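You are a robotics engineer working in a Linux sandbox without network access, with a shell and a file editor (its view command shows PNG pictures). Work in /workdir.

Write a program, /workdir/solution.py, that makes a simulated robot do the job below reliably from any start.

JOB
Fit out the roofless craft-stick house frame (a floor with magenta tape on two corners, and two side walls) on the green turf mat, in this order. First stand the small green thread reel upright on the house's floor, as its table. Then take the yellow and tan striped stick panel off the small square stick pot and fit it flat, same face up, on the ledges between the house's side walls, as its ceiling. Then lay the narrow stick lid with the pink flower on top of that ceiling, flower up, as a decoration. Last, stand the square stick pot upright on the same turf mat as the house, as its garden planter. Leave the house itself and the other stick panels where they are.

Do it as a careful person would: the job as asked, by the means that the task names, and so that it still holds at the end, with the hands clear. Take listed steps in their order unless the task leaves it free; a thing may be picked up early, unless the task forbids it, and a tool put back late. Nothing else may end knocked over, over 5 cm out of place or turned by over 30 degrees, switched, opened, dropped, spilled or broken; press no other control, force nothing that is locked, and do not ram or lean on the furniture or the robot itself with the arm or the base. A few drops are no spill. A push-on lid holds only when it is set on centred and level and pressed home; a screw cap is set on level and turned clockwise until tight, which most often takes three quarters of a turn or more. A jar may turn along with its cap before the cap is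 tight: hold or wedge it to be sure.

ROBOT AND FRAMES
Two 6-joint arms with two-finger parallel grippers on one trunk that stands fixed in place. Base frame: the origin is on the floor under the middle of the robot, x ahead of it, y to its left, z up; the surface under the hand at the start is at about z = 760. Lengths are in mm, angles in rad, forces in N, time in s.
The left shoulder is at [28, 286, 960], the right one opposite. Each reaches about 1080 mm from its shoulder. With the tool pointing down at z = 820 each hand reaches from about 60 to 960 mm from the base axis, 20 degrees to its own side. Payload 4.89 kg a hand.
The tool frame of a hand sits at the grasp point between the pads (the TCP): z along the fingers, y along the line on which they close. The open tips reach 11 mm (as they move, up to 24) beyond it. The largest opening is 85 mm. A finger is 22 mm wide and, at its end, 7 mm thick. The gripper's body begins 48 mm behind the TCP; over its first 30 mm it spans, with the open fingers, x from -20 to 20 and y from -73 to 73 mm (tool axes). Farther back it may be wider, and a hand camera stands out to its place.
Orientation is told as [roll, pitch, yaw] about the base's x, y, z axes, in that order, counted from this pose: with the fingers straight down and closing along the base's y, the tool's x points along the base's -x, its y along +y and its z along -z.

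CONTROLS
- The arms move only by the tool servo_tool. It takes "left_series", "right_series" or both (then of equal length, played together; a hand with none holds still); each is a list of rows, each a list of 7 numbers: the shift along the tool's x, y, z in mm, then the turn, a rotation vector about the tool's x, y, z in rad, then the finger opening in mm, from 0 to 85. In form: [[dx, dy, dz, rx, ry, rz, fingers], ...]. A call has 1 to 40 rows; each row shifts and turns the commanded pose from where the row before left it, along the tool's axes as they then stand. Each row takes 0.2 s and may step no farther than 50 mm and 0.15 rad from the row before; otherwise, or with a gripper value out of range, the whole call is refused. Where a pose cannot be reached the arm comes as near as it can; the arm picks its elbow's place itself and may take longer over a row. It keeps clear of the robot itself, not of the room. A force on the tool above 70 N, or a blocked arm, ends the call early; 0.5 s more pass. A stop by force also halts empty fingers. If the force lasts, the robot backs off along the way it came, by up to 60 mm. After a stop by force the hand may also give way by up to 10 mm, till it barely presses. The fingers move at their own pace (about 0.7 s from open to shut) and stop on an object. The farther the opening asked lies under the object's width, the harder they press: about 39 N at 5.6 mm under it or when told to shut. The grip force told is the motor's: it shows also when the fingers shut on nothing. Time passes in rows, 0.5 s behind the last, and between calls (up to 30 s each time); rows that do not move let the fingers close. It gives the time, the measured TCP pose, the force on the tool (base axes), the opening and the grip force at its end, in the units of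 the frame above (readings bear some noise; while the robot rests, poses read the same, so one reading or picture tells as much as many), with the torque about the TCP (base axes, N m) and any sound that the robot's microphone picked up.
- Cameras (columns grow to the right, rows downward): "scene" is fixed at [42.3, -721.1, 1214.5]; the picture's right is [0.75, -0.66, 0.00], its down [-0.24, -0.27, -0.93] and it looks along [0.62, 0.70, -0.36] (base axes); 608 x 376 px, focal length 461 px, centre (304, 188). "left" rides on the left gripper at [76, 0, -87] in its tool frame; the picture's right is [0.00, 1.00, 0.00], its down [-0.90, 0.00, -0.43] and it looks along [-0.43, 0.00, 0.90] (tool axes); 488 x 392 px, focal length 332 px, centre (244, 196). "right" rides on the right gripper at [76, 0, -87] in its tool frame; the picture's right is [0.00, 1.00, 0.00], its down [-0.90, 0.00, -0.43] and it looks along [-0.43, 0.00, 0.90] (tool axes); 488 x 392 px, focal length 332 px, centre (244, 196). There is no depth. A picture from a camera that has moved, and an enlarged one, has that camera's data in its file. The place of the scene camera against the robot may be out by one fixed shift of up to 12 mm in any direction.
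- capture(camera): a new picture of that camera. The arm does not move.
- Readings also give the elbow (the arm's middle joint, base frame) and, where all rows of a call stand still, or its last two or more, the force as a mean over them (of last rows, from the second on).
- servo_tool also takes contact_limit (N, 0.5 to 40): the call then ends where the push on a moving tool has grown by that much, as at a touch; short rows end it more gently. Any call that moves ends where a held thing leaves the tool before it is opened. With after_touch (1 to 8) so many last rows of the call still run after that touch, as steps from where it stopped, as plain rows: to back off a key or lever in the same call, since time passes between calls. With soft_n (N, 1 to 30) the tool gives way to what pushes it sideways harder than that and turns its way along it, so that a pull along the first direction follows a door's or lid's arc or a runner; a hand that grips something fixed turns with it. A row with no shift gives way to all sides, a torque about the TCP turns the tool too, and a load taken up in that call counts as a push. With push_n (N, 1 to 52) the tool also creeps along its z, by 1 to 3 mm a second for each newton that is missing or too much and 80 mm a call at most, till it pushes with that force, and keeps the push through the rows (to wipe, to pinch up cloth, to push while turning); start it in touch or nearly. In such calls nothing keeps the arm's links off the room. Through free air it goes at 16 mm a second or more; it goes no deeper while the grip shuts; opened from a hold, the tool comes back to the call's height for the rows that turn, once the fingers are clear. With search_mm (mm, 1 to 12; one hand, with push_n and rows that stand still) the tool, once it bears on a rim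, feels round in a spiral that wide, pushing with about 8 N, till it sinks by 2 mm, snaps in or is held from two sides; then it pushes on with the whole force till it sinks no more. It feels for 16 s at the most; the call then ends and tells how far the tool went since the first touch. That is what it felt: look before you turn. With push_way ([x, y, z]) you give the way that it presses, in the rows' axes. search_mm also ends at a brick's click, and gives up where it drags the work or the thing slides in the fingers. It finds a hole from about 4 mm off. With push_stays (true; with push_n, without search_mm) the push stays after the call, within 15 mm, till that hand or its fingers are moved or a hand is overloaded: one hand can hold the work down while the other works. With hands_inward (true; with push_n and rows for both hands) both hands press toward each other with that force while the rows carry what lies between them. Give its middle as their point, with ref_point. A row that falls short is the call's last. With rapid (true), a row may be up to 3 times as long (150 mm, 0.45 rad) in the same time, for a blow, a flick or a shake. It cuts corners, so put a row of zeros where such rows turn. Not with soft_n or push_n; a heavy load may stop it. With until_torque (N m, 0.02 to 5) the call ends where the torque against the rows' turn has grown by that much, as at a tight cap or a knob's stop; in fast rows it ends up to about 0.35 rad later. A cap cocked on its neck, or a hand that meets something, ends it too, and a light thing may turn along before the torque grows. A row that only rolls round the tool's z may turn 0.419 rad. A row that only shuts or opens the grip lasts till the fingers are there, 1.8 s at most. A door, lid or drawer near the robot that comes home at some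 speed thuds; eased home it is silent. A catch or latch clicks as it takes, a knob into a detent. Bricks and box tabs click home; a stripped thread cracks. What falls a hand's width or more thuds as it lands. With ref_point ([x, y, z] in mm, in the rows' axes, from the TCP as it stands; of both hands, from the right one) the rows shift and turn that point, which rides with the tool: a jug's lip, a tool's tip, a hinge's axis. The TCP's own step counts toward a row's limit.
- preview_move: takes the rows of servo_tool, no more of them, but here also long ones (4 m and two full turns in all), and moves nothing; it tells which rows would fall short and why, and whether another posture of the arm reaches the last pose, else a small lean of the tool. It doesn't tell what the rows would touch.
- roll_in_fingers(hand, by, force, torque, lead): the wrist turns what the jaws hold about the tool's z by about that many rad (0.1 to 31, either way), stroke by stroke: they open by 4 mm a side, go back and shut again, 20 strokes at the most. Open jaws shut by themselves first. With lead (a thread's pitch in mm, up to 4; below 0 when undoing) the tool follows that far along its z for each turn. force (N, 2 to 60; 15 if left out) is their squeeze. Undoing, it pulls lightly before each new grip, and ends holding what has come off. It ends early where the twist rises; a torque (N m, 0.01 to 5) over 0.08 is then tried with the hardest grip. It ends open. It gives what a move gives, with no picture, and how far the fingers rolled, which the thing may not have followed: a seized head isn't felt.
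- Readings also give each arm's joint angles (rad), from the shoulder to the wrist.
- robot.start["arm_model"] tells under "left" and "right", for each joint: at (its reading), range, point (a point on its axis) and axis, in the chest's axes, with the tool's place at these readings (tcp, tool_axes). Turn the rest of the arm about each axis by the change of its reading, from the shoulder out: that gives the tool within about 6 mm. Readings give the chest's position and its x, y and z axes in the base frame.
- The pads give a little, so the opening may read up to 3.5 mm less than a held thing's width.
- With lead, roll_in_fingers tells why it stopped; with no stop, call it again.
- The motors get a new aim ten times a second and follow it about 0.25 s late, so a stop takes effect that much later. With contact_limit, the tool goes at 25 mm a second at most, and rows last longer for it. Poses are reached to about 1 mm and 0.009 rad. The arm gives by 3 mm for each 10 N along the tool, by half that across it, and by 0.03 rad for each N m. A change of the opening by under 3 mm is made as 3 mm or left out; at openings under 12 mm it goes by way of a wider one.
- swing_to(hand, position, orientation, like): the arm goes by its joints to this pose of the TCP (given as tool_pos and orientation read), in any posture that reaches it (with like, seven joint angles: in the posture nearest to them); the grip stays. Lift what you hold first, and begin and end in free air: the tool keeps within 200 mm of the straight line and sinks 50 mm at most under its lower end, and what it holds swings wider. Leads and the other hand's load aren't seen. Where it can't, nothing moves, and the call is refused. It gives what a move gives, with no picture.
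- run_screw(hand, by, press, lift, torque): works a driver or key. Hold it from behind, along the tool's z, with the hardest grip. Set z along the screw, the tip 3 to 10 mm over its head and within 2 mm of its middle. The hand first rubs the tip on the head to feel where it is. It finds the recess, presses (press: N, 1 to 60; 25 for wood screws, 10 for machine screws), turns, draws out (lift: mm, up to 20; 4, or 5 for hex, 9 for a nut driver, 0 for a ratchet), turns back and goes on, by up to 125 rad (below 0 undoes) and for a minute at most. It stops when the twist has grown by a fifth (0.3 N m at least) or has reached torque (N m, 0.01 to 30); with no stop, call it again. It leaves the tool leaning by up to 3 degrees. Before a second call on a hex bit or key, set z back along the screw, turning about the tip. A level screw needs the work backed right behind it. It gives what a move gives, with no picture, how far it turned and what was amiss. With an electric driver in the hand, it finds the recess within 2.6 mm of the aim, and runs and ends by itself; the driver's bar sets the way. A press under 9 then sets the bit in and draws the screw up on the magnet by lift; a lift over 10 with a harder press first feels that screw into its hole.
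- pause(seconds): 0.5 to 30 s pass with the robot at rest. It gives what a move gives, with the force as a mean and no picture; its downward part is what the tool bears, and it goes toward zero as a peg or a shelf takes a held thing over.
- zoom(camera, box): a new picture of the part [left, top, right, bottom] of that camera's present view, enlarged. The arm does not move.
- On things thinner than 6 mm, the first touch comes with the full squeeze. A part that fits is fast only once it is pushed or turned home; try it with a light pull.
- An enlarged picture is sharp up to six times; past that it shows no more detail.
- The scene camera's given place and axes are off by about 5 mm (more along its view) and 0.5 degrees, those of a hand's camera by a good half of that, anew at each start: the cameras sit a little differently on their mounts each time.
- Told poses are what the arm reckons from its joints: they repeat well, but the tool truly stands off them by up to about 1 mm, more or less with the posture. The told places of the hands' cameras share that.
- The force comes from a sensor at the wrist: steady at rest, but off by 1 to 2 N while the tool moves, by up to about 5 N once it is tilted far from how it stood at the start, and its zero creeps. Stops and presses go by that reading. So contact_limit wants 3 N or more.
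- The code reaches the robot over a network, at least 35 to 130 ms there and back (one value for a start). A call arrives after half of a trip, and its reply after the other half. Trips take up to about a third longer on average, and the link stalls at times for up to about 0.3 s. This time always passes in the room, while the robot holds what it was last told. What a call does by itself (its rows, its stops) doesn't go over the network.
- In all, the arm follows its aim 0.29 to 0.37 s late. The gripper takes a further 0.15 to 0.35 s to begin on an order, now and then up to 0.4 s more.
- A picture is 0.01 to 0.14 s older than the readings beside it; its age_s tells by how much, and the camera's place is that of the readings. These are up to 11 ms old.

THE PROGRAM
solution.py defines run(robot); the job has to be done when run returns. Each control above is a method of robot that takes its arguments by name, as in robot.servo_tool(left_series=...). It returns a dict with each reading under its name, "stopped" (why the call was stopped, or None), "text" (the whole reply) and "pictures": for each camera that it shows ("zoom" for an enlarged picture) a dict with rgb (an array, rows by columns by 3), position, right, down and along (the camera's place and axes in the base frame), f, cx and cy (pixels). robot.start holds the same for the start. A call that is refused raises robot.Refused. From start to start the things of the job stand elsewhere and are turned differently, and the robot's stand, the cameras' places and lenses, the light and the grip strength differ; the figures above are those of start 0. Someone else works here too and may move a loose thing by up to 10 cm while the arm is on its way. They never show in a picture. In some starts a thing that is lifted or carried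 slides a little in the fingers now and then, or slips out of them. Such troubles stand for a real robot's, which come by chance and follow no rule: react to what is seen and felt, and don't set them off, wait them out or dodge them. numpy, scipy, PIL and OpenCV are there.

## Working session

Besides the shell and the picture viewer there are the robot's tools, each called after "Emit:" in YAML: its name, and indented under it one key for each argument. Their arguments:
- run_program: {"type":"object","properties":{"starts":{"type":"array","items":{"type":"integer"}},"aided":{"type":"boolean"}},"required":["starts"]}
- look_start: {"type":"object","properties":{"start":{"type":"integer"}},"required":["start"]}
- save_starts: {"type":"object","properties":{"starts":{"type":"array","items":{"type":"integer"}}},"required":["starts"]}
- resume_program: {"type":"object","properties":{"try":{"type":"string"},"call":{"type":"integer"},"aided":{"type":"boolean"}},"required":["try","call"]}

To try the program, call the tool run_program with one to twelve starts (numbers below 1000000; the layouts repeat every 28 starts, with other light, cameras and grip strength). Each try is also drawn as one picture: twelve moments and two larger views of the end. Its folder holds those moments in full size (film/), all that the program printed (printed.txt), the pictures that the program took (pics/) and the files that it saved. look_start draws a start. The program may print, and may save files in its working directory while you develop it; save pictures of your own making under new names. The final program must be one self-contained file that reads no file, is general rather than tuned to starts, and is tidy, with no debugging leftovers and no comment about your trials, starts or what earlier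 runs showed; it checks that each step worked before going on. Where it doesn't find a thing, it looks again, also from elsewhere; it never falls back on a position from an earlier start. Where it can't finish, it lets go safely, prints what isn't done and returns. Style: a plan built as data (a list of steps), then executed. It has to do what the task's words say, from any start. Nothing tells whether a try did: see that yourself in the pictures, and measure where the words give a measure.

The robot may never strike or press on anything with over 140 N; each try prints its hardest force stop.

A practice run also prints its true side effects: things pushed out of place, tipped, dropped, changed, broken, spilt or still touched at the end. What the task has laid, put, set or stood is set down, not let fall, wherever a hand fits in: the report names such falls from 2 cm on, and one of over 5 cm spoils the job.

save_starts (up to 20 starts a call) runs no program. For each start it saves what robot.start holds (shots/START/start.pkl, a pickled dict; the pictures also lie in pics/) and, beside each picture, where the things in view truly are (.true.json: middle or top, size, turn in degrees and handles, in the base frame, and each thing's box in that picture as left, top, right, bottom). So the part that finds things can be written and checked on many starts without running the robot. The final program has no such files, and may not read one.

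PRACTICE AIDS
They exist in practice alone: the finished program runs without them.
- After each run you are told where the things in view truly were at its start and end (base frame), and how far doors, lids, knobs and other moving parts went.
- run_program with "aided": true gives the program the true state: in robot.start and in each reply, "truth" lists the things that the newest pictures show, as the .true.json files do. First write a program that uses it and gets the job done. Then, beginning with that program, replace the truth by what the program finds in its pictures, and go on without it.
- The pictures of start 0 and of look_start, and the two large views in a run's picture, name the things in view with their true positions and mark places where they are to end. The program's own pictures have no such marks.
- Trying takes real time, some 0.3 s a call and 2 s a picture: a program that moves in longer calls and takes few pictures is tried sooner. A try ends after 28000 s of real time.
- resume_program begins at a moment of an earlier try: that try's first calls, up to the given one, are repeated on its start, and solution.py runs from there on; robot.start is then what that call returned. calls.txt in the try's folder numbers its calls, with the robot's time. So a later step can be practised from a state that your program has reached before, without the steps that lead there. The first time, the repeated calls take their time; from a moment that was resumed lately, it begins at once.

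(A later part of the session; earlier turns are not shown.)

```bash
cd /workdir; mkdir -p dev view; cat > dev/tab.py <<'E'
import json,pickle
for s in range(28):
    t=json.load(open(f'shots/{s}/pics/000_scene.true.json'))['things']
    d=pickle.load(open(f'shots/{s}/start.pkl','rb'))
    print(s,'L',d['left_tool_pos'],'R',d['right_tool_pos'],'chest',d['chest position'], 'scene',d['pictures']['scene']['position'])
    for o in t:
        if o['name'] in('green thread reel','house frame floor','striped stick panel','house frame ledges','flower lid','square stick pot','green turf mat'):
            print('    ',o['name'],o.get('centre',o.get('top')),o['size'],o['yaw'],o.get('tilt'),o.get('foot_top_z'))
E
python3 dev/tab.py
cat > dev/mont.py <<'E'
import sys,cv2,numpy as np
out=sys.argv[1]; cols=int(sys.argv[2]); sc=float(sys.argv[3]); fs=sys.argv[4:]
ims=[cv2.imread(f) for f in fs]
ims=[cv2.resize(i,None,fx=sc,fy=sc,interpolation=cv2.INTER_AREA if sc<1 else cv2.INTER_CUBIC) for i in ims]
h=max(i.shape[0] for i in ims);w=max(i.shape[1] for i in ims)
rows=(len(ims)+cols-1)//cols
M=np.zeros((rows*h,cols*w,3),np.uint8)
for k,(i,f) in enumerate(zip(ims,fs)):
    cv2.putText(i,'/'.join(f.split('/')[-3:]).replace('pics/',''),(3,12),0,0.4,(0,0,255),1)
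    M[k//cols*h:k//cols*h+i.shape[0],k%cols*w:k%cols*w+i.shape[1]]=i
cv2.imwrite(out,M)
E
python3 dev/mont.py view/a.png 3 1 shots/{0,1,2}/pics/000_{scene,left,right}.png
```

```text
0 L [534.9, 167.4, 1167.4] R [640.8, -254.0, 1088.0] chest [0.0, -0.2, 960.0] scene [  42.3 -721.1 1214.5]
     green thread reel [475.0, -159.0, 770.0] [32.0, 32.0, 20.0] 108.0 0 [760.0, 780.0]
     house frame floor [845.0, -12.0, 857.0] [100.0, 104.0] -86.0 None None
     striped stick panel [552.0, 130.0, 807.0] [110.0, 114.0, 4.0] -90.0 2 [803.0, 811.0]
     house frame ledges [845.0, -12.0, 928.0] [113.0, 120.0] -86.0 None None
     flower lid [361.0, -237.0, 773.0] [104.0, 54.0, 26.0] 131.0 0 [760.0, 786.0]
     square stick pot [551.0, 130.0, 783.0] [79.0, 58.0, 46.0] -90.0 0 [760.0, 806.0]
     green turf mat [828.0, -37.0, 833.0] [387.0, 283.0, 7.0] -90.0 0 [830.0, 837.0]
1 L [615.2, 362.3, 1082.2] R [533.2, -172.8, 1112.3] chest [0.1, -0.0, 960.1] scene [ 198.9 -716.9 1279.5]
     green thread reel [594.0, 3.0, 770.0] [32.0, 32.0, 20.0] -73.0 0 [760.0, 780.0]
     house frame floor [895.0, 38.0, 857.0] [100.0, 104.0] -86.0 None None
     striped stick panel [602.0, 180.0, 807.0] [110.0, 114.0, 4.0] -90.0 2 [803.0, 811.0]
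     house frame ledges [895.0, 38.0, 928.0] [113.0, 120.0] -86.0 None None
     flower lid [481.0, -343.0, 773.0] [104.0, 54.0, 26.0] 27.0 0 [760.0, 786.0]
     square stick pot [601.0, 180.0, 783.0] [79.0, 58.0, 46.0] -90.0 0 [760.0, 806.0]
     green turf mat [878.0, 13.0, 833.0] [387.0, 283.0, 7.0] -90.0 0 [830.0, 837.0]
2 L [529.9, 346.8, 1080.7] R [543.8, -135.6, 1128.2] chest [0.3, 0.1, 960.0] scene [ 137.   717.4 1119.6]
     green thread reel [534.0, 214.0, 770.0] [32.0, 32.0, 20.0] -7.0 0 [760.0, 780.0]
     house frame floor [945.0, 38.0, 857.0] [100.0, 104.0] -86.0 None None
     striped stick panel [652.0, 180.0, 807.0] [110.0, 114.0, 4.0] -90.0 2 [803.0, 811.0]
     house frame ledges [945.0, 38.0, 928.0] [113.0, 120.0] -86.0 None None
     flower lid [629.0, -315.0, 773.0] [104.0, 54.0, 26.0] -160.0 0 [760.0, 786.0]
     square stick pot [651.0, 180.0, 783.0] [79.0, 58.0, 46.0] -90.0 0 [760.0, 806.0]
     green turf mat [928.0, 13.0, 833.0] [387.0, 283.0, 7.0] -90.0 0 [830.0, 837.0]
3 L [624.1, 280.1, 1094.7] R [619.7, -239.2, 1076.4] chest [-0.1, 0.0, 960.1] scene [  72.2  575.2 1106.3]
     green thread reel [630.0, -132.0, 770.0] [32.0, 32.0, 20.0] 153.0 0 [760.0, 780.0]
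     house frame floor [895.0, 38.0, 857.0] [100.0, 104.0] -86.0 None None
     striped stick panel [602.0, 180.0, 807.0] [110.0, 114.0, 4.0] -90.0 2 [803.0, 811.0]
     house frame ledges [895.0, 38.0, 928.0] [113.0, 120.0] -86.0 None None
     flower lid [446.0, -347.0, 773.0] [104.0, 54.0, 26.0] -130.0 0 [760.0, 786.0]
     square stick pot [601.0, 180.0, 783.0] [79.0, 58.0, 46.0] -90.0 0 [760.0, 806.0]
     green turf mat [878.0, 13.0, 833.0] [387.0, 283.0, 7.0] -90.0 0 [830.0, 837.0]
4 L [557.8, 303.7, 1086.2] R [469.5, -70.7, 1146.2] chest [-0.1, 0.0, 959.9] scene [  76.7 -707.9 1101.9]
     green thread reel [446.0, 259.0, 770.0] [32.0, 32.0, 20.0] 94.0 0 [760.0, 780.0]
     house frame floor [845.0, 88.0, 857.0] [100.0, 104.0] -85.0 None None
     striped stick panel [552.0, 230.0, 807.0] [110.0, 114.0, 4.0] -90.0 2 [803.0, 811.0]
     house frame ledges [845.0, 88.0, 928.0] [113.0, 120.0] -85.0 None None
     flower lid [427.0, -227.0, 773.0] [104.0, 54.0, 26.0] 162.0 0 [760.0, 786.0]
     square stick pot [551.0, 230.0, 783.0] [79.0, 58.0, 46.0] -90.0 0 [760.0, 806.0]
     green turf mat [828.0, 63.0, 833.0] [387.0, 283.0, 7.0] -90.0 0 [830.0, 837.0]
5 L [516.6, 217.3, 1115.6] R [538.7, -156.4, 1125.2] chest [0.0, -0.1, 960.0] scene [ 248.6  667.8 1105.5]
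     green thread reel [570.0, -88.0, 770.0] [32.0, 32.0, 20.0] 56.0 0 [760.0, 780.0]
     house frame floor [945.0, 38.0, 857.0] [100.0, 104.0] -86.0 None None
     striped stick panel [652.0, 180.0, 807.0] [110.0, 114.0, 4.0] -90.0 2 [803.0, 811.0]
     house frame ledges [945.0, 38.0, 928.0] [113.0, 120.0] -86.0 None None
     flower lid [552.0, -316.0, 773.0] [104.0, 54.0, 26.0] 92.0 0 [760.0, 786.0]
     square stick pot [651.0, 180.0, 783.0] [79.0, 58.0, 46.0] -90.0 0 [760.0, 806.0]
     green turf mat [928.0, 13.0, 833.0] [387.0, 283.0, 7.0] -90.0 0 [830.0, 837.0]
6 L [473.4, 300.0, 1153.1] R [547.0, -121.2, 1118.7] chest [-0.2, -0.1, 960.0] scene [ 195.4  877.4 1254.6]
     green thread reel [345.0, 65.0, 770.0] [32.0, 32.0, 20.0] -166.0 0 [760.0, 780.0]
     house frame floor [845.0, 38.0, 857.0] [100.0, 104.0] -86.0 None None
     striped stick panel [552.0, 180.0, 807.0] [110.0, 114.0, 4.0] -90.0 2 [803.0, 811.0]
     house frame ledges [845.0, 38.0, 928.0] [113.0, 120.0] -86.0 None None
     flower lid [463.0, -10.0, 773.0] [104.0, 54.0, 26.0] -44.0 0 [760.0, 786.0]
     square stick pot [551.0, 180.0, 783.0] [79.0, 58.0, 46.0] -90.0 0 [760.0, 806.0]
     green turf mat [828.0, 13.0, 833.0] [387.0, 283.0, 7.0] -90.0 0 [830.0, 837.0]
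7 L [522.2, 203.2, 1119.0] R [510.4, -230.9, 1130.8] chest [0.0, 0.0, 960.0] scene [  54.7  668.8 1296.5]
     green thread reel [412.0, -101.0, 770.0] [32.0, 32.0, 20.0] -96.0 0 [760.0, 780.0]
     house frame floor [895.0, 38.0, 857.0] [100.0, 104.0] -86.0 None None
     striped stick panel [602.0, 180.0, 807.0] [110.0, 114.0, 4.0] -90.0 2 [803.0, 811.0]
     house frame ledges [895.0, 38.0, 928.0] [113.0, 120.0] -86.0 None None
     flower lid [615.0, -239.0, 773.0] [104.0, 54.0, 26.0] 28.0 0 [760.0, 786.0]
     square stick pot [601.0, 180.0, 783.0] [79.0, 58.0, 46.0] -90.0 0 [760.0, 806.0]
     green turf mat [878.0, 13.0, 833.0] [387.0, 283.0, 7.0] -90.0 0 [830.0, 837.0]
8 L [508.7, 234.9, 1105.2] R [541.2, -146.0, 1118.4] chest [-0.0, 0.0, 959.9] scene [-177.4  739.1 1461.3]
     green thread reel [453.0, 46.0, 770.0] [32.0, 32.0, 20.0] -178.0 0 [760.0, 780.0]
     house frame floor [845.0, 38.0, 857.0] [100.0, 104.0] -86.0 None None
     striped stick panel [552.0, 180.0, 807.0] [110.0, 114.0, 4.0] -90.0 2 [803.0, 811.0]
     house frame ledges [845.0, 38.0, 928.0] [113.0, 120.0] -86.0 None None
     flower lid [535.0, -340.0, 773.0] [104.0, 54.0, 26.0] 37.0 0 [760.0, 786.0]
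     square stick pot [551.0, 180.0, 783.0] [79.0, 58.0, 46.0] -90.0 0 [760.0, 806.0]
     green turf mat [828.0, 13.0, 833.0] [387.0, 283.0, 7.0] -90.0 0 [830.0, 837.0]
9 L [512.2, 227.3, 1120.6] R [670.6, -308.1, 1089.7] chest [-0.0, 0.0, 959.9] scene [  45.9  693.  1132.3]
     green thread reel [405.0, -43.0, 770.0] [32.0, 32.0, 20.0] -43.0 0 [760.0, 780.0]
     house frame floor [895.0, 38.0, 857.0] [100.0, 104.0] -86.0 None None
     striped stick panel [602.0, 180.0, 807.0] [110.0, 114.0, 4.0] -90.0 2 [803.0, 811.0]
     house frame ledges [895.0, 38.0, 928.0] [113.0, 120.0] -86.0 None None
     flower lid [568.0, -273.0, 773.0] [104.0, 54.0, 26.0] 143.0 0 [760.0, 786.0]
     square stick pot [601.0, 180.0, 783.0] [79.0, 58.0, 46.0] -90.0 0 [760.0, 806.0]
     green turf mat [878.0, 13.0, 833.0] [387.0, 283.0, 7.0] -90.0 0 [830.0, 837.0]
10 L [500.0, 254.3, 1151.6] R [526.1, -192.2, 1106.2] chest [-0.1, -0.0, 960.1] scene [ 105.7  746.1 1111.5]
     green thread reel [477.0, -83.0, 770.0] [32.0, 32.0, 20.0] 178.0 0 [760.0, 780.0]
     house frame floor [945.0, 38.0, 857.0] [100.0, 104.0] -86.0 None None
     striped stick panel [652.0, 180.0, 807.0] [110.0, 114.0, 4.0] -90.0 2 [803.0, 811.0]
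     house frame ledges [945.0, 38.0, 928.0] [113.0, 120.0] -86.0 None None
     flower lid [563.0, -141.0, 773.0] [104.0, 54.0, 26.0] -113.0 0 [760.0, 786.0]
     square stick pot [651.0, 180.0, 783.0] [79.0, 58.0, 46.0] -90.0 0 [760.0, 806.0]
     green turf mat [928.0, 13.0, 833.0] [387.0, 283.0, 7.0] -90.0 0 [830.0, 837.0]
11 L [520.0, 209.7, 1151.7] R [611.7, -281.8, 1134.3] chest [0.2, 0.1, 960.1] scene [ -27.9  996.5 1173.4]
     green thread reel [491.0, -88.0, 770.0] [32.0, 32.0, 20.0] 145.0 0 [760.0, 780.0]
     house frame floor [945.0, 38.0, 857.0] [100.0, 104.0] -86.0 None None
     striped stick panel [652.0, 180.0, 807.0] [110.0, 114.0, 4.0] -90.0 2 [803.0, 811.0]
     flower lid [672.0, -294.0, 773.0] [104.0, 54.0, 26.0] 171.0 0 [760.0, 786.0]
     square stick pot [651.0, 180.0, 783.0] [79.0, 58.0, 46.0] -90.0 0 [760.0, 806.0]
     green turf mat [928.0, 13.0, 833.0] [387.0, 283.0, 7.0] -90.0 0 [830.0, 837.0]
12 L [635.1, 210.9, 1088.6] R [562.4, -248.6, 1149.2] chest [-0.0, -0.1, 960.0] scene [ 220.5 -728.6 1186.6]
     green thread reel [662.0, -185.0, 770.0] [32.0, 32.0, 20.0] -58.0 0 [760.0, 780.0]
     house frame floor [945.0, -12.0, 857.0] [100.0, 104.0] -86.0 None None
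     striped stick panel [652.0, 130.0, 807.0] [110.0, 114.0, 4.0] -90.0 2 [803.0, 811.0]
     house frame ledges [945.0, -12.0, 928.0] [113.0, 120.0] -86.0 None None
     flower lid [582.0, -328.0, 773.0] [104.0, 54.0, 26.0] 48.0 0 [760.0, 786.0]
     square stick pot [651.0, 130.0, 783.0] [79.0, 58.0, 46.0] -90.0 0 [760.0, 806.0]
     green turf mat [928.0, -37.0, 833.0] [387.0, 283.0, 7.0] -90.0 0 [830.0, 837.0]
13 L [550.7, 248.4, 1086.9] R [522.2, -202.7, 1092.3] chest [-0.2, -0.2, 959.9] scene [ 110.8  656.5 1121.1]
     green thread reel [451.0, 147.0, 770.0] [32.0, 32.0, 20.0] 82.0 0 [760.0, 780.0]
     house frame floor [895.0, 38.0, 857.0] [100.0, 104.0] -86.0 None None
     striped stick panel [602.0, 180.0, 807.0] [110.0, 114.0, 4.0] -90.0 2 [803.0, 811.0]
     house frame ledges [895.0, 38.0, 928.0] [113.0, 120.0] -86.0 None None
     flower lid [498.0, -361.0, 773.0] [104.0, 54.0, 26.0] 44.0 0 [760.0, 786.0]
     square stick pot [601.0, 180.0, 783.0] [79.0, 58.0, 46.0] -90.0 0 [760.0, 806.0]
     green turf mat [878.0, 13.0, 833.0] [387.0, 283.0, 7.0] -90.0 0 [830.0, 837.0]
14 L [585.2, 257.1, 1087.1] R [527.1, -191.7, 1100.9] chest [-0.1, 0.1, 960.1] scene [  18.6  553.9 1294.5]
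     green thread reel [485.0, 240.0, 770.0] [32.0, 32.0, 20.0] -4.0 0 [760.0, 780.0]
     house frame floor [895.0, 38.0, 857.0] [100.0, 104.0] -86.0 None None
     striped stick panel [602.0, 180.0, 807.0] [110.0, 114.0, 4.0] -90.0 2 [803.0, 811.0]
     house frame ledges [895.0, 38.0, 928.0] [113.0, 120.0] -86.0 None None
     flower lid [418.0, -330.0, 773.0] [104.0, 54.0, 26.0] -162.0 0 [760.0, 786.0]
     square stick pot [601.0, 180.0, 783.0] [79.0, 58.0, 46.0] -90.0 0 [760.0, 806.0]
     green turf mat [878.0, 13.0, 833.0] [387.0, 283.0, 7.0] -90.0 0 [830.0, 837.0]
15 L [613.8, 286.1, 1121.1] R [573.1, -219.7, 1060.8] chest [0.0, 0.1, 960.0] scene [ 940.3 -821.1 1204.7]
     green thread reel [483.0, 57.0, 770.0] [32.0, 32.0, 20.0] -179.0 0 [760.0, 780.0]
     striped stick panel [552.0, 180.0, 807.0] [110.0, 114.0, 4.0] -90.0 2 [803.0, 811.0]
     house frame ledges [845.0, 38.0, 928.0] [113.0, 120.0] -86.0 None None
     flower lid [448.0, -264.0, 773.0] [104.0, 54.0, 26.0] -72.0 0 [760.0, 786.0]
     square stick pot [551.0, 180.0, 783.0] [79.0, 58.0, 46.0] -90.0 0 [760.0, 806.0]
     green turf mat [828.0, 13.0, 833.0] [387.0, 283.0, 7.0] -90.0 0 [830.0, 837.0]
16 L [512.5, 226.6, 1112.6] R [546.2, -126.5, 1108.1] chest [-0.0, -0.0, 960.1] scene [ 112.  -755.6 1292.2]
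     green thread reel [494.0, 170.0, 770.0] [32.0, 32.0, 20.0] -147.0 0 [760.0, 780.0]
     house frame floor [895.0, 38.0, 857.0] [100.0, 104.0] -86.0 None None
     striped stick panel [602.0, 180.0, 807.0] [110.0, 114.0, 4.0] -90.0 2 [803.0, 811.0]
     house frame ledges [895.0, 38.0, 928.0] [113.0, 120.0] -86.0 None None
     flower lid [603.0, -365.0, 773.0] [104.0, 54.0, 26.0] 87.0 0 [760.0, 786.0]
     square stick pot [601.0, 180.0, 783.0] [79.0, 58.0, 46.0] -90.0 0 [760.0, 806.0]
     green turf mat [878.0, 13.0, 833.0] [387.0, 283.0, 7.0] -90.0 0 [830.0, 837.0]
17 L [615.0, 311.0, 1145.8] R [575.0, -214.8, 1110.6] chest [-0.0, -0.0, 960.0] scene [  18.3  971.3 1156.6]
     green thread reel [554.0, -36.0, 770.0] [32.0, 32.0, 20.0] 3.0 0 [760.0, 780.0]
     striped stick panel [652.0, 230.0, 807.0] [110.0, 114.0, 4.0] -90.0 2 [803.0, 811.0]
     flower lid [614.0, -320.0, 773.0] [104.0, 54.0, 26.0] -43.0 0 [760.0, 786.0]
     square stick pot [651.0, 230.0, 783.0] [79.0, 58.0, 46.0] -90.0 0 [760.0, 806.0]
     green turf mat [928.0, 63.0, 833.0] [387.0, 283.0, 7.0] -90.0 0 [830.0, 837.0]
18 L [580.7, 233.3, 1143.1] R [505.3, -243.2, 1122.6] chest [0.0, -0.1, 959.9] scene [-141.3 -929.  1394.6]
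     green thread reel [519.0, -135.0, 770.0] [32.0, 32.0, 20.0] 72.0 0 [760.0, 780.0]
     house frame floor [895.0, -12.0, 857.0] [100.0, 104.0] -86.0 None None
     striped stick panel [602.0, 130.0, 807.0] [110.0, 114.0, 4.0] -90.0 2 [803.0, 811.0]
     house frame ledges [895.0, -12.0, 928.0] [113.0, 120.0] -86.0 None None
     flower lid [564.0, -257.0, 773.0] [104.0, 54.0, 26.0] -93.0 0 [760.0, 786.0]
     square stick pot [601.0, 130.0, 783.0] [79.0, 58.0, 46.0] -90.0 0 [760.0, 806.0]
     green turf mat [878.0, -37.0, 833.0] [387.0, 283.0, 7.0] -90.0 0 [830.0, 837.0]
19 L [513.3, 225.7, 1145.9] R [549.7, -111.6, 1090.3] chest [0.0, -0.1, 960.1] scene [-415.1 1113.8 1439.5]
     green thread reel [530.0, 233.0, 770.0] [32.0, 32.0, 20.0] 8.0 0 [760.0, 780.0]
     house frame floor [895.0, 38.0, 857.0] [100.0, 104.0] -86.0 None None
     striped stick panel [602.0, 180.0, 807.0] [110.0, 114.0, 4.0] -90.0 2 [803.0, 811.0]
     house frame ledges [895.0, 38.0, 928.0] [113.0, 120.0] -86.0 None None
     flower lid [536.0, -271.0, 773.0] [104.0, 54.0, 26.0] -41.0 0 [760.0, 786.0]
     square stick pot [601.0, 180.0, 783.0] [79.0, 58.0, 46.0] -90.0 0 [760.0, 806.0]
     green turf mat [878.0, 13.0, 833.0] [387.0, 283.0, 7.0] -90.0 0 [830.0, 837.0]
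20 L [558.4, 325.6, 1064.7] R [518.7, -214.5, 1159.8] chest [-0.0, -0.1, 960.0] scene [ 105.1 -740.2 1118.6]
     green thread reel [499.0, -70.0, 770.0] [32.0, 32.0, 20.0] 71.0 0 [760.0, 780.0]
     house frame floor [895.0, 38.0, 857.0] [100.0, 104.0] -86.0 None None
     striped stick panel [602.0, 180.0, 807.0] [110.0, 114.0, 4.0] -90.0 2 [803.0, 811.0]
     house frame ledges [895.0, 38.0, 928.0] [113.0, 120.0] -86.0 None None
     flower lid [595.0, -340.0, 773.0] [104.0, 54.0, 26.0] 124.0 0 [760.0, 786.0]
     square stick pot [601.0, 180.0, 783.0] [79.0, 58.0, 46.0] -90.0 0 [760.0, 806.0]
     green turf mat [878.0, 13.0, 833.0] [387.0, 283.0, 7.0] -90.0 0 [830.0, 837.0]
21 L [490.1, 352.9, 1076.8] R [579.1, -158.6, 1096.6] chest [0.0, -0.1, 960.1] scene [  94.5 -682.9 1117.7]
     green thread reel [527.0, 178.0, 770.0] [32.0, 32.0, 20.0] 97.0 0 [760.0, 780.0]
     house frame floor [895.0, 38.0, 857.0] [100.0, 104.0] -86.0 None None
     striped stick panel [602.0, 180.0, 807.0] [110.0, 114.0, 4.0] -90.0 2 [803.0, 811.0]
     house frame ledges [895.0, 38.0, 928.0] [113.0, 120.0] -86.0 None None
     flower lid [469.0, -35.0, 773.0] [104.0, 54.0, 26.0] -48.0 0 [760.0, 786.0]
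     square stick pot [601.0, 180.0, 783.0] [79.0, 58.0, 46.0] -90.0 0 [760.0, 806.0]
     green turf mat [878.0, 13.0, 833.0] [387.0, 283.0, 7.0] -90.0 0 [830.0, 837.0]
22 L [599.7, 277.4, 1109.1] R [465.1, -91.9, 1166.7] chest [0.1, -0.1, 960.1] scene [ -12.6  626.5 1169. ]
     green thread reel [491.0, 132.0, 770.0] [32.0, 32.0, 20.0] -33.0 0 [760.0, 780.0]
     house frame floor [895.0, 38.0, 857.0] [100.0, 104.0] -86.0 None None
     striped stick panel [602.0, 180.0, 807.0] [110.0, 114.0, 4.0] -90.0 2 [803.0, 811.0]
     house frame ledges [895.0, 38.0, 928.0] [113.0, 120.0] -86.0 None None
     flower lid [498.0, -125.0, 773.0] [104.0, 54.0, 26.0] 97.0 0 [760.0, 786.0]
     square stick pot [601.0, 180.0, 783.0] [79.0, 58.0, 46.0] -90.0 0 [760.0, 806.0]
     green turf mat [878.0, 13.0, 833.0] [387.0, 283.0, 7.0] -90.0 0 [830.0, 837.0]
23 L [564.5, 233.3, 1062.1] R [663.7, -239.8, 1068.5] chest [0.0, 0.0, 960.0] scene [ 187.4  634.  1145.2]
     green thread reel [634.0, -46.0, 770.0] [32.0, 32.0, 20.0] -105.0 0 [760.0, 780.0]
     house frame floor [945.0, -12.0, 857.0] [100.0, 104.0] -86.0 None None
     striped stick panel [652.0, 130.0, 807.0] [110.0, 114.0, 4.0] -90.0 2 [803.0, 811.0]
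     house frame ledges [945.0, -12.0, 928.0] [113.0, 120.0] -86.0 None None
     flower lid [511.0, -134.0, 773.0] [104.0, 54.0, 26.0] 135.0 0 [760.0, 786.0]
     square stick pot [651.0, 130.0, 783.0] [79.0, 58.0, 46.0] -90.0 0 [760.0, 806.0]
     green turf mat [928.0, -37.0, 833.0] [387.0, 283.0, 7.0] -90.0 0 [830.0, 837.0]
24 L [548.2, 258.4, 1101.5] R [589.0, -266.8, 1085.6] chest [-0.1, -0.1, 959.9] scene [   8.4  947.5 1362.5]
     green thread reel [624.0, 214.0, 770.0] [32.0, 32.0, 20.0] 128.0 0 [760.0, 780.0]
     striped stick panel [602.0, 130.0, 807.0] [110.0, 114.0, 4.0] -90.0 2 [803.0, 811.0]
     house frame ledges [895.0, -12.0, 928.0] [113.0, 120.0] -86.0 None None
     flower lid [399.0, -264.0, 773.0] [104.0, 54.0, 26.0] -180.0 0 [760.0, 786.0]
     square stick pot [601.0, 130.0, 783.0] [79.0, 58.0, 46.0] -90.0 0 [760.0, 806.0]
     green turf mat [878.0, -37.0, 833.0] [387.0, 283.0, 7.0] -90.0 0 [830.0, 837.0]
25 L [567.6, 427.7, 1101.1] R [544.4, -133.0, 1107.6] chest [0.1, 0.0, 960.0] scene [ -46.9  813.9 1147.1]
     green thread reel [415.0, 120.0, 770.0] [32.0, 32.0, 20.0] -34.0 0 [760.0, 780.0]
     house frame floor [845.0, 88.0, 857.0] [100.0, 104.0] -86.0 None None
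     striped stick panel [552.0, 230.0, 807.0] [110.0, 114.0, 4.0] -90.0 2 [803.0, 811.0]
     house frame ledges [845.0, 88.0, 928.0] [113.0, 120.0] -86.0 None None
     flower lid [398.0, -41.0, 773.0] [104.0, 54.0, 26.0] 63.0 0 [760.0, 786.0]
     square stick pot [551.0, 230.0, 783.0] [79.0, 58.0, 46.0] -90.0 0 [760.0, 806.0]
     green turf mat [828.0, 63.0, 833.0] [387.0, 283.0, 7.0] -90.0 0 [830.0, 837.0]
26 L [510.0, 233.0, 1135.2] R [642.7, -274.4, 1064.7] chest [0.1, -0.1, 960.0] scene [ 210.6  611.3 1116.5]
     green thread reel [548.0, 12.0, 770.0] [32.0, 32.0, 20.0] 161.0 0 [760.0, 780.0]
     house frame floor [895.0, 38.0, 857.0] [100.0, 104.0] -86.0 None None
     striped stick panel [602.0, 180.0, 807.0] [110.0, 114.0, 4.0] -90.0 2 [803.0, 811.0]
     house frame ledges [895.0, 38.0, 928.0] [113.0, 120.0] -86.0 None None
     flower lid [485.0, -376.0, 773.0] [104.0, 54.0, 26.0] -122.0 0 [760.0, 786.0]
     square stick pot [601.0, 180.0, 783.0] [79.0, 58.0, 46.0] -90.0 0 [760.0, 806.0]
     green turf mat [878.0, 13.0, 833.0] [387.0, 283.0, 7.0] -90.0 0 [830.0, 837.0]
27 L [622.2, 274.4, 1120.3] R [541.4, -145.4, 1145.2] chest [0.1, 0.1, 960.0] scene [ 130.9 -802.9 1262.2]
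     green thread reel [431.0, 25.0, 770.0] [32.0, 32.0, 20.0] 13.0 0 [760.0, 780.0]
     house frame floor [895.0, 38.0, 857.0] [100.0, 104.0] -86.0 None None
     striped stick panel [602.0, 180.0, 807.0] [110.0, 114.0, 4.0] -90.0 2 [803.0, 811.0]
     house frame ledges [895.0, 38.0, 928.0] [113.0, 120.0] -86.0 None None
     flower lid [564.0, -404.0, 773.0] [104.0, 54.0, 26.0] 144.0 0 [760.0, 786.0]
     square stick pot [601.0, 180.0, 783.0] [79.0, 58.0, 46.0] -90.0 0 [760.0, 806.0]
     green turf mat [878.0, 13.0, 833.0] [387.0, 283.0, 7.0] -90.0 0 [830.0, 837.0]
```

View /workdir/view/a.png

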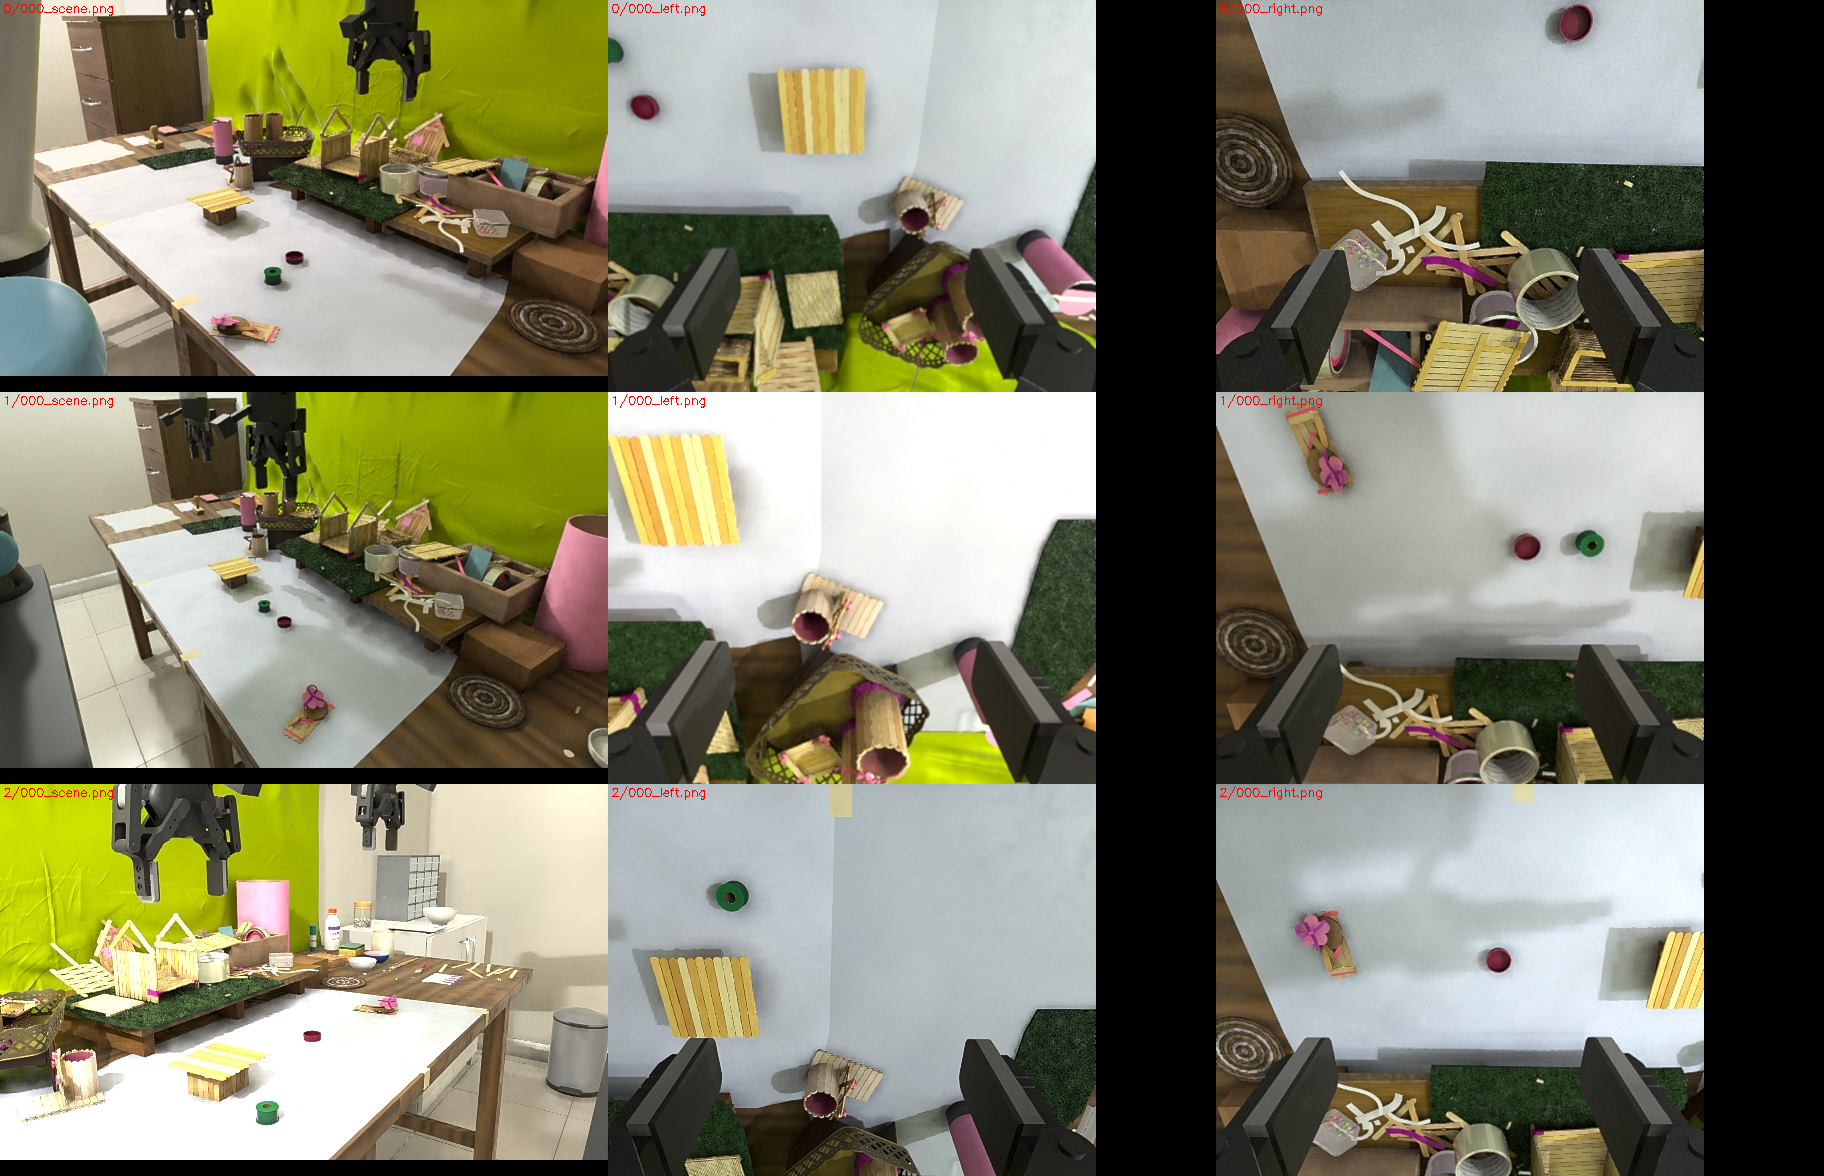

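```bash
cd /workdir; cat > dev/lib.py <<'E'
import math, pickle
import numpy as np, cv2
from scipy.spatial.transform import Rotation as Rot
R0=np.diag([-1.,1.,-1.])
def rpy2R(o): return Rot.from_euler('xyz',o).as_matrix()@R0
def R2rpy(R): return Rot.from_matrix(R@R0.T).as_euler('xyz')
def Rz(a): return Rot.from_euler('z',a).as_matrix()
def Ry(a): return Rot.from_euler('y',a).as_matrix()
def Rx(a): return Rot.from_euler('x',a).as_matrix()
def proj(pic,P):
    d=np.asarray(P,float)-pic['position']
    z=d@pic['along']
    return np.stack([pic['cx']+pic['f']*(d@pic['right'])/z,pic['cy']+pic['f']*(d@pic['down'])/z],-1)
class Bot:
    def __init__(s,robot):
        s.r=robot; s.last=robot.start; s.w={'left':85,'right':85}; s.n=0
    def pose(s,h): return np.array(s.last[h+'_tool_pos']),rpy2R(s.last[h+'_orientation'])
    def rows(s,h,p,R,w,step=40,rs=0.12):
        p0,Ra=s.pose(h); p=np.array(p,float)
        rv=Rot.from_matrix(Ra.T@R).as_rotvec()
        n=max(1,math.ceil(np.linalg.norm(p-p0)/step),math.ceil(np.linalg.norm(rv)/rs))
        out=[];Rc=Ra
        for i in range(n):
            out.append([*map(float,Rc.T@(p-p0)/n),*map(float,rv/n),w]); Rc=Rc@Rot.from_rotvec(rv/n).as_matrix()
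        return out
    def move(s,h,p,R=None,w=None,step=40,rs=0.12,**k):
        if R is None: R=s.pose(h)[1]
        if w is not None: s.w[h]=w
        rows=s.rows(h,p,R,s.w[h],step,rs)
        for i in range(0,len(rows),40):
            s.last=s.r.servo_tool(**{h+'_series':rows[i:i+40]},**k)
            if s.last['stopped']: print('STOP',s.last['stopped']);break
        q,Q=s.pose(h)
        print(h,'->',np.round(p),'err',np.round(q-p,1),round(float(np.linalg.norm(Rot.from_matrix(Q.T@R).as_rotvec())),3),'q',s.last[h+'_joint angles'],'F',s.last[h+'_force'],'w',s.last[h+'_width'],'t',s.last['time_s'])
    def save(s,name,pic):
        pickle.dump(pic,open(name+'.pkl','wb')); cv2.imwrite(name+'.png',pic['rgb'][...,::-1])
    def cap(s,cam,name):
        r=s.r.capture(camera=cam); s.save(name,r['pictures'][cam]); return r['pictures'][cam]
    def zoom(s,cam,pic,P,half,name):
        u,v=proj(pic,P); d=np.linalg.norm(np.array(P)-pic['position']); k=half*pic['f']/d
        H,W=pic['rgb'].shape[:2]
        box=[int(max(0,u-k*W/H)),int(max(0,v-k)),int(min(W,u+k*W/H)),int(min(H,v+k))]
        r=s.r.zoom(camera=cam,box=box); s.save(name,r['pictures']['zoom']); return r['pictures']['zoom']
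def T(r,name):
    for o in r['truth']:
        if o['name']==name: return o
E
cat > dev/p1.py <<'E'
def run(robot):
    b=Bot(robot)
    print(robot.start.keys(), type(robot.start['truth']))
    sc=robot.start['pictures']['scene']
    H=np.array([845,-12,900.])
    b.zoom('scene',sc,H,110,'z_house')
    b.zoom('scene',sc,[552,130,790],60,'z_pot')
    b.zoom('scene',sc,[361,-237,773],50,'z_lid')
    b.zoom('scene',sc,[475,-159,773],30,'z_reel')
    b.move('right',[400,-237,900],R0)
    print(b.last['text']); print(b.last['pictures'].keys())
    p=b.cap('right','lid_top'); b.zoom('right',p,[361,-237,773],70,'z_lid_top')
    b.move('right',[450,-300,1100],R0)
    b.move('left',[800,-12,1100],R0)
    p=b.cap('left','house_top'); b.zoom('left',p,H,110,'z_house_top')
    b.move('left',[880,-12,1080],Ry(0.0)@R0)
    p=b.cap('left','house_top2')
    b.move('left',[700,-12,1020],Ry(-0.6)@R0)
    p=b.cap('left','house_front'); b.zoom('left',p,H,110,'z_house_front')
    b.move('left',[600,130,950],R0)
    p=b.cap('left','panel_top'); b.zoom('left',p,[552,130,807],80,'z_panel_top')
E
cat dev/lib.py dev/p1.py > solution.py
```

```text
(no output)
```

Emit:
run_program:
  starts: [0]
  aided: true

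```text
start 0: the program ran to its end; ended at 12 s after 19 calls; force stops 0; side effects: none; picture: runs/003_start0/film.png
truly, at the start (base frame, mm): green thread reel middle [475.0, -159.0, 770.0], turned 108.0 degrees; house frame floor top [845.0, -12.0, 857.0], turned -86.0 degrees; striped stick panel middle [552.0, 130.0, 807.0], turned -90.0 degrees; house frame ledges top [845.0, -12.0, 928.0], turned -86.0 degrees; flower lid middle [361.0, -237.0, 773.0], turned 131.0 degrees; top of the striped panel top [552.0, 130.0, 809.0], turned -90.0 degrees; square stick pot middle [551.0, 130.0, 783.0], turned -90.0 degrees; green turf mat middle [828.0, -37.0, 833.0], turned -90.0 degrees; roof panel middle [922.0, -241.0, 895.0], turned -109.0 degrees; white tape liner middle [735.0, -343.0, 832.0], its own corners [[741.0, -319.0, 831.0], [699.0, -392.0, 829.0], [718.0, -377.0, 831.0], [777.0, -305.0, 837.0]], 100% lying open; white tape liner middle [787.0, -268.0, 838.0], its own corners [[787.0, -234.0, 837.0], [770.0, -296.0, 836.0], [792.0, -279.0, 838.0], [793.0, -232.0, 838.0]], 100% lying open; white tape liner middle [771.0, -309.0, 834.0], its own corners [[741.0, -272.0, 834.0], [791.0, -351.0, 830.0], [801.0, -346.0, 833.0], [764.0, -284.0, 839.0]], 100% lying open; craft stick middle [805.0, -252.0, 840.0], turned -168.0 degrees; craft stick middle [802.0, -241.0, 838.0], turned -81.0 degrees; craft stick middle [795.0, -291.0, 831.0], turned -40.0 degrees; craft stick middle [818.0, -263.0, 838.0], turned -137.0 degrees
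truly, at the end (base frame, mm): green thread reel middle [475.0, -159.0, 770.0], turned 108.0 degrees; house frame floor top [845.0, -12.0, 857.0], turned -86.0 degrees; striped stick panel middle [552.0, 130.0, 807.0], turned -90.0 degrees; house frame ledges top [845.0, -12.0, 928.0], turned -86.0 degrees; flower lid middle [361.0, -237.0, 773.0], turned 131.0 degrees; top of the striped panel top [552.0, 130.0, 809.0], turned -90.0 degrees; square stick pot middle [551.0, 130.0, 783.0], turned -90.0 degrees; green turf mat middle [828.0, -37.0, 833.0], turned -90.0 degrees; roof panel middle [922.0, -241.0, 895.0], turned -109.0 degrees; pen stand with a star middle [709.0, 292.0, 802.0], turned -114.0 degrees; skewer panel middle [847.0, 107.0, 840.0], turned -83.0 degrees; stick house frame middle [845.0, -12.0, 915.0], turned -86.0 degrees; braided stick pot middle [804.0, 343.0, 887.0], turned -90.0 degrees; olive lattice basket middle [840.0, 295.0, 857.0], turned -122.0 degrees; small brown stand middle [844.0, 287.0, 797.0], turned -122.0 degrees; maroon bottle cap middle [550.0, -130.0, 766.0], turned -90.0 degrees
dict_keys(['stopped', 'text', 'time_s', 'left_tool_pos', 'left_orientation', 'left_force', 'left_torque', 'left_width', 'left_grasp_force', 'left_joint angles', 'left_elbow', 'right_tool_pos', 'right_orientation', 'right_force', 'right_torque', 'right_width', 'right_grasp_force', 'right_joint angles', 'right_elbow', 'chest position', 'chest axes', 'truth', 'pictures', 'arm_model']) <class 'list'>
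right -> [ 400 -237  900] err [-0.1 -0.1 -0.6] 0.004 q [0.14, -0.113, 0.0, 2.347, 2.238, 1.571, 0.14] F [0.4, 0.4, 0.0] w 85.2 t 2.5
time_s: 2.5
left_tool_pos: [534.9, 167.4, 1167.4]
left_orientation: [0.0, 0.0, 0.0]
left_force: [0.2, -0.1, 0.1]
left_torque: [0.02, 0.03, 0.0]
left_width: 85.2
left_grasp_force: 0.0
left_joint angles: [0.237, 0.07, 0.0, 1.436, 1.506, 1.571, 0.236]
left_elbow: [87.0, 405.9, 1383.8]
right_tool_pos: [399.9, -237.1, 899.4]
right_orientation: [0.0, -0.003, -0.002]
right_force: [0.4, 0.4, 0.0]
right_torque: [-0.05, 0.07, 0.01]
right_width: 85.2
right_grasp_force: 0.1
right_joint angles: [0.14, -0.113, 0.0, 2.347, 2.238, 1.571, 0.14]
right_elbow: [11.9, -420.0, 1382.1]
right joints allow a turn about the tool's z of: [2.793, -3.142]
chest position: [0.0, -0.2, 960.0]
chest axes: [[1.0, -0.0001, 0.0], [0.0001, 1.0, 0.0], [0.0, 0.0, 1.0]]
dict_keys([])
right -> [ 450 -300 1100] err [ 1.4 -0.5  0.4] 0.004 q [-0.038, -0.25, 0.0, 1.897, 1.649, 1.569, -0.037] F [0.3, 0.5, -0.6] w 85.2 t 4.5
left -> [ 800  -12 1100] err [-20.7  13.7   4.2] 0.005 q [0.365, 1.07, 0.0, 0.019, 1.094, 1.573, 0.365] F [0.4, 0.1, 0.1] w 85.2 t 7.2
left -> [ 880  -12 1080] err [-98.6  14.7  23. ] 0.007 q [0.363, 1.072, 0.0, 0.019, 1.098, 1.573, 0.363] F [0.2, 0.3, -0.1] w 85.2 t 8.2
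left -> [ 700  -12 1020] err [-0.1  0.4  0. ] 0.006 q [0.504, 0.508, 0.0, 1.494, 2.545, 1.841, 0.428] F [2.0, 0.6, -2.6] w 85.2 t 10.1
left -> [600 130 950] err [ 0.1 -0.5  0.4] 0.003 q [0.274, 0.346, 0.0, 1.667, 2.012, 1.573, 0.274] F [-0.2, -0.1, 0.2] w 85.2 t 12.1
```

```bash
cd /workdir; ls runs/003_start0 runs/003_start0/*; R=runs/003_start0; python3 dev/mont.py view/a.png 2 1.4 $R/z_house.png $R/z_pot.png $R/z_lid.png $R/z_reel.png;  python3 dev/mont.py view/b.png 3 1.25 $R/z_lid_top.png $R/house_top.png $R/z_house_top.png $R/house_front.png $R/z_house_front.png $R/z_panel_top.png
```

```text
runs/003_start0/calls.txt
runs/003_start0/film.png
runs/003_start0/house_front.pkl
runs/003_start0/house_front.png
runs/003_start0/house_top.pkl
runs/003_start0/house_top.png
runs/003_start0/house_top2.pkl
runs/003_start0/house_top2.png
runs/003_start0/lid_top.pkl
runs/003_start0/lid_top.png
runs/003_start0/panel_top.pkl
runs/003_start0/panel_top.png
runs/003_start0/printed.txt
runs/003_start0/solution.py
runs/003_start0/z_house.pkl
runs/003_start0/z_house.png
runs/003_start0/z_house_front.pkl
runs/003_start0/z_house_front.png
runs/003_start0/z_house_top.pkl
runs/003_start0/z_house_top.png
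runs/003_start0/z_lid.pkl
runs/003_start0/z_lid.png
runs/003_start0/z_lid_top.pkl
runs/003_start0/z_lid_top.png
runs/003_start0/z_panel_top.pkl
runs/003_start0/z_panel_top.png
runs/003_start0/z_pot.pkl
runs/003_start0/z_pot.png
runs/003_start0/z_reel.pkl
runs/003_start0/z_reel.png

runs/003_start0:
calls.txt
film
film.png
house_front.pkl
house_front.png
house_top.pkl
house_top.png
house_top2.pkl
house_top2.png
lid_top.pkl
lid_top.png
panel_top.pkl
panel_top.png
pics
printed.txt
solution.py
z_house.pkl
z_house.png
z_house_front.pkl
z_house_front.png
z_house_top.pkl
z_house_top.png
z_lid.pkl
z_lid.png
z_lid_top.pkl
z_lid_top.png
z_panel_top.pkl
z_panel_top.png
z_pot.pkl
z_pot.png
z_reel.pkl
z_reel.png

runs/003_start0/film:
00_0s.png
01_0s.png
02_0s.png
03_7s.png
04_7s.png
05_7s.png
06_7s.png
07_7s.png
08_7s.png
09_12s.png
10_12s.png
11_12s.png

runs/003_start0/pics:
000_left.json
000_left.png
000_right.json
000_right.png
000_scene.json
000_scene.png
001_zoom.json
001_zoom.png
002_zoom.json
002_zoom.png
003_zoom.json
003_zoom.png
004_zoom.json
004_zoom.png
006_right.json
006_right.png
007_zoom.json
007_zoom.png
011_left.json
011_left.png
012_zoom.json
012_zoom.png
014_left.json
014_left.png
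016_left.json
016_left.png
017_zoom.json
017_zoom.png
019_left.json
019_left.png
020_zoom.json
020_zoom.png
```

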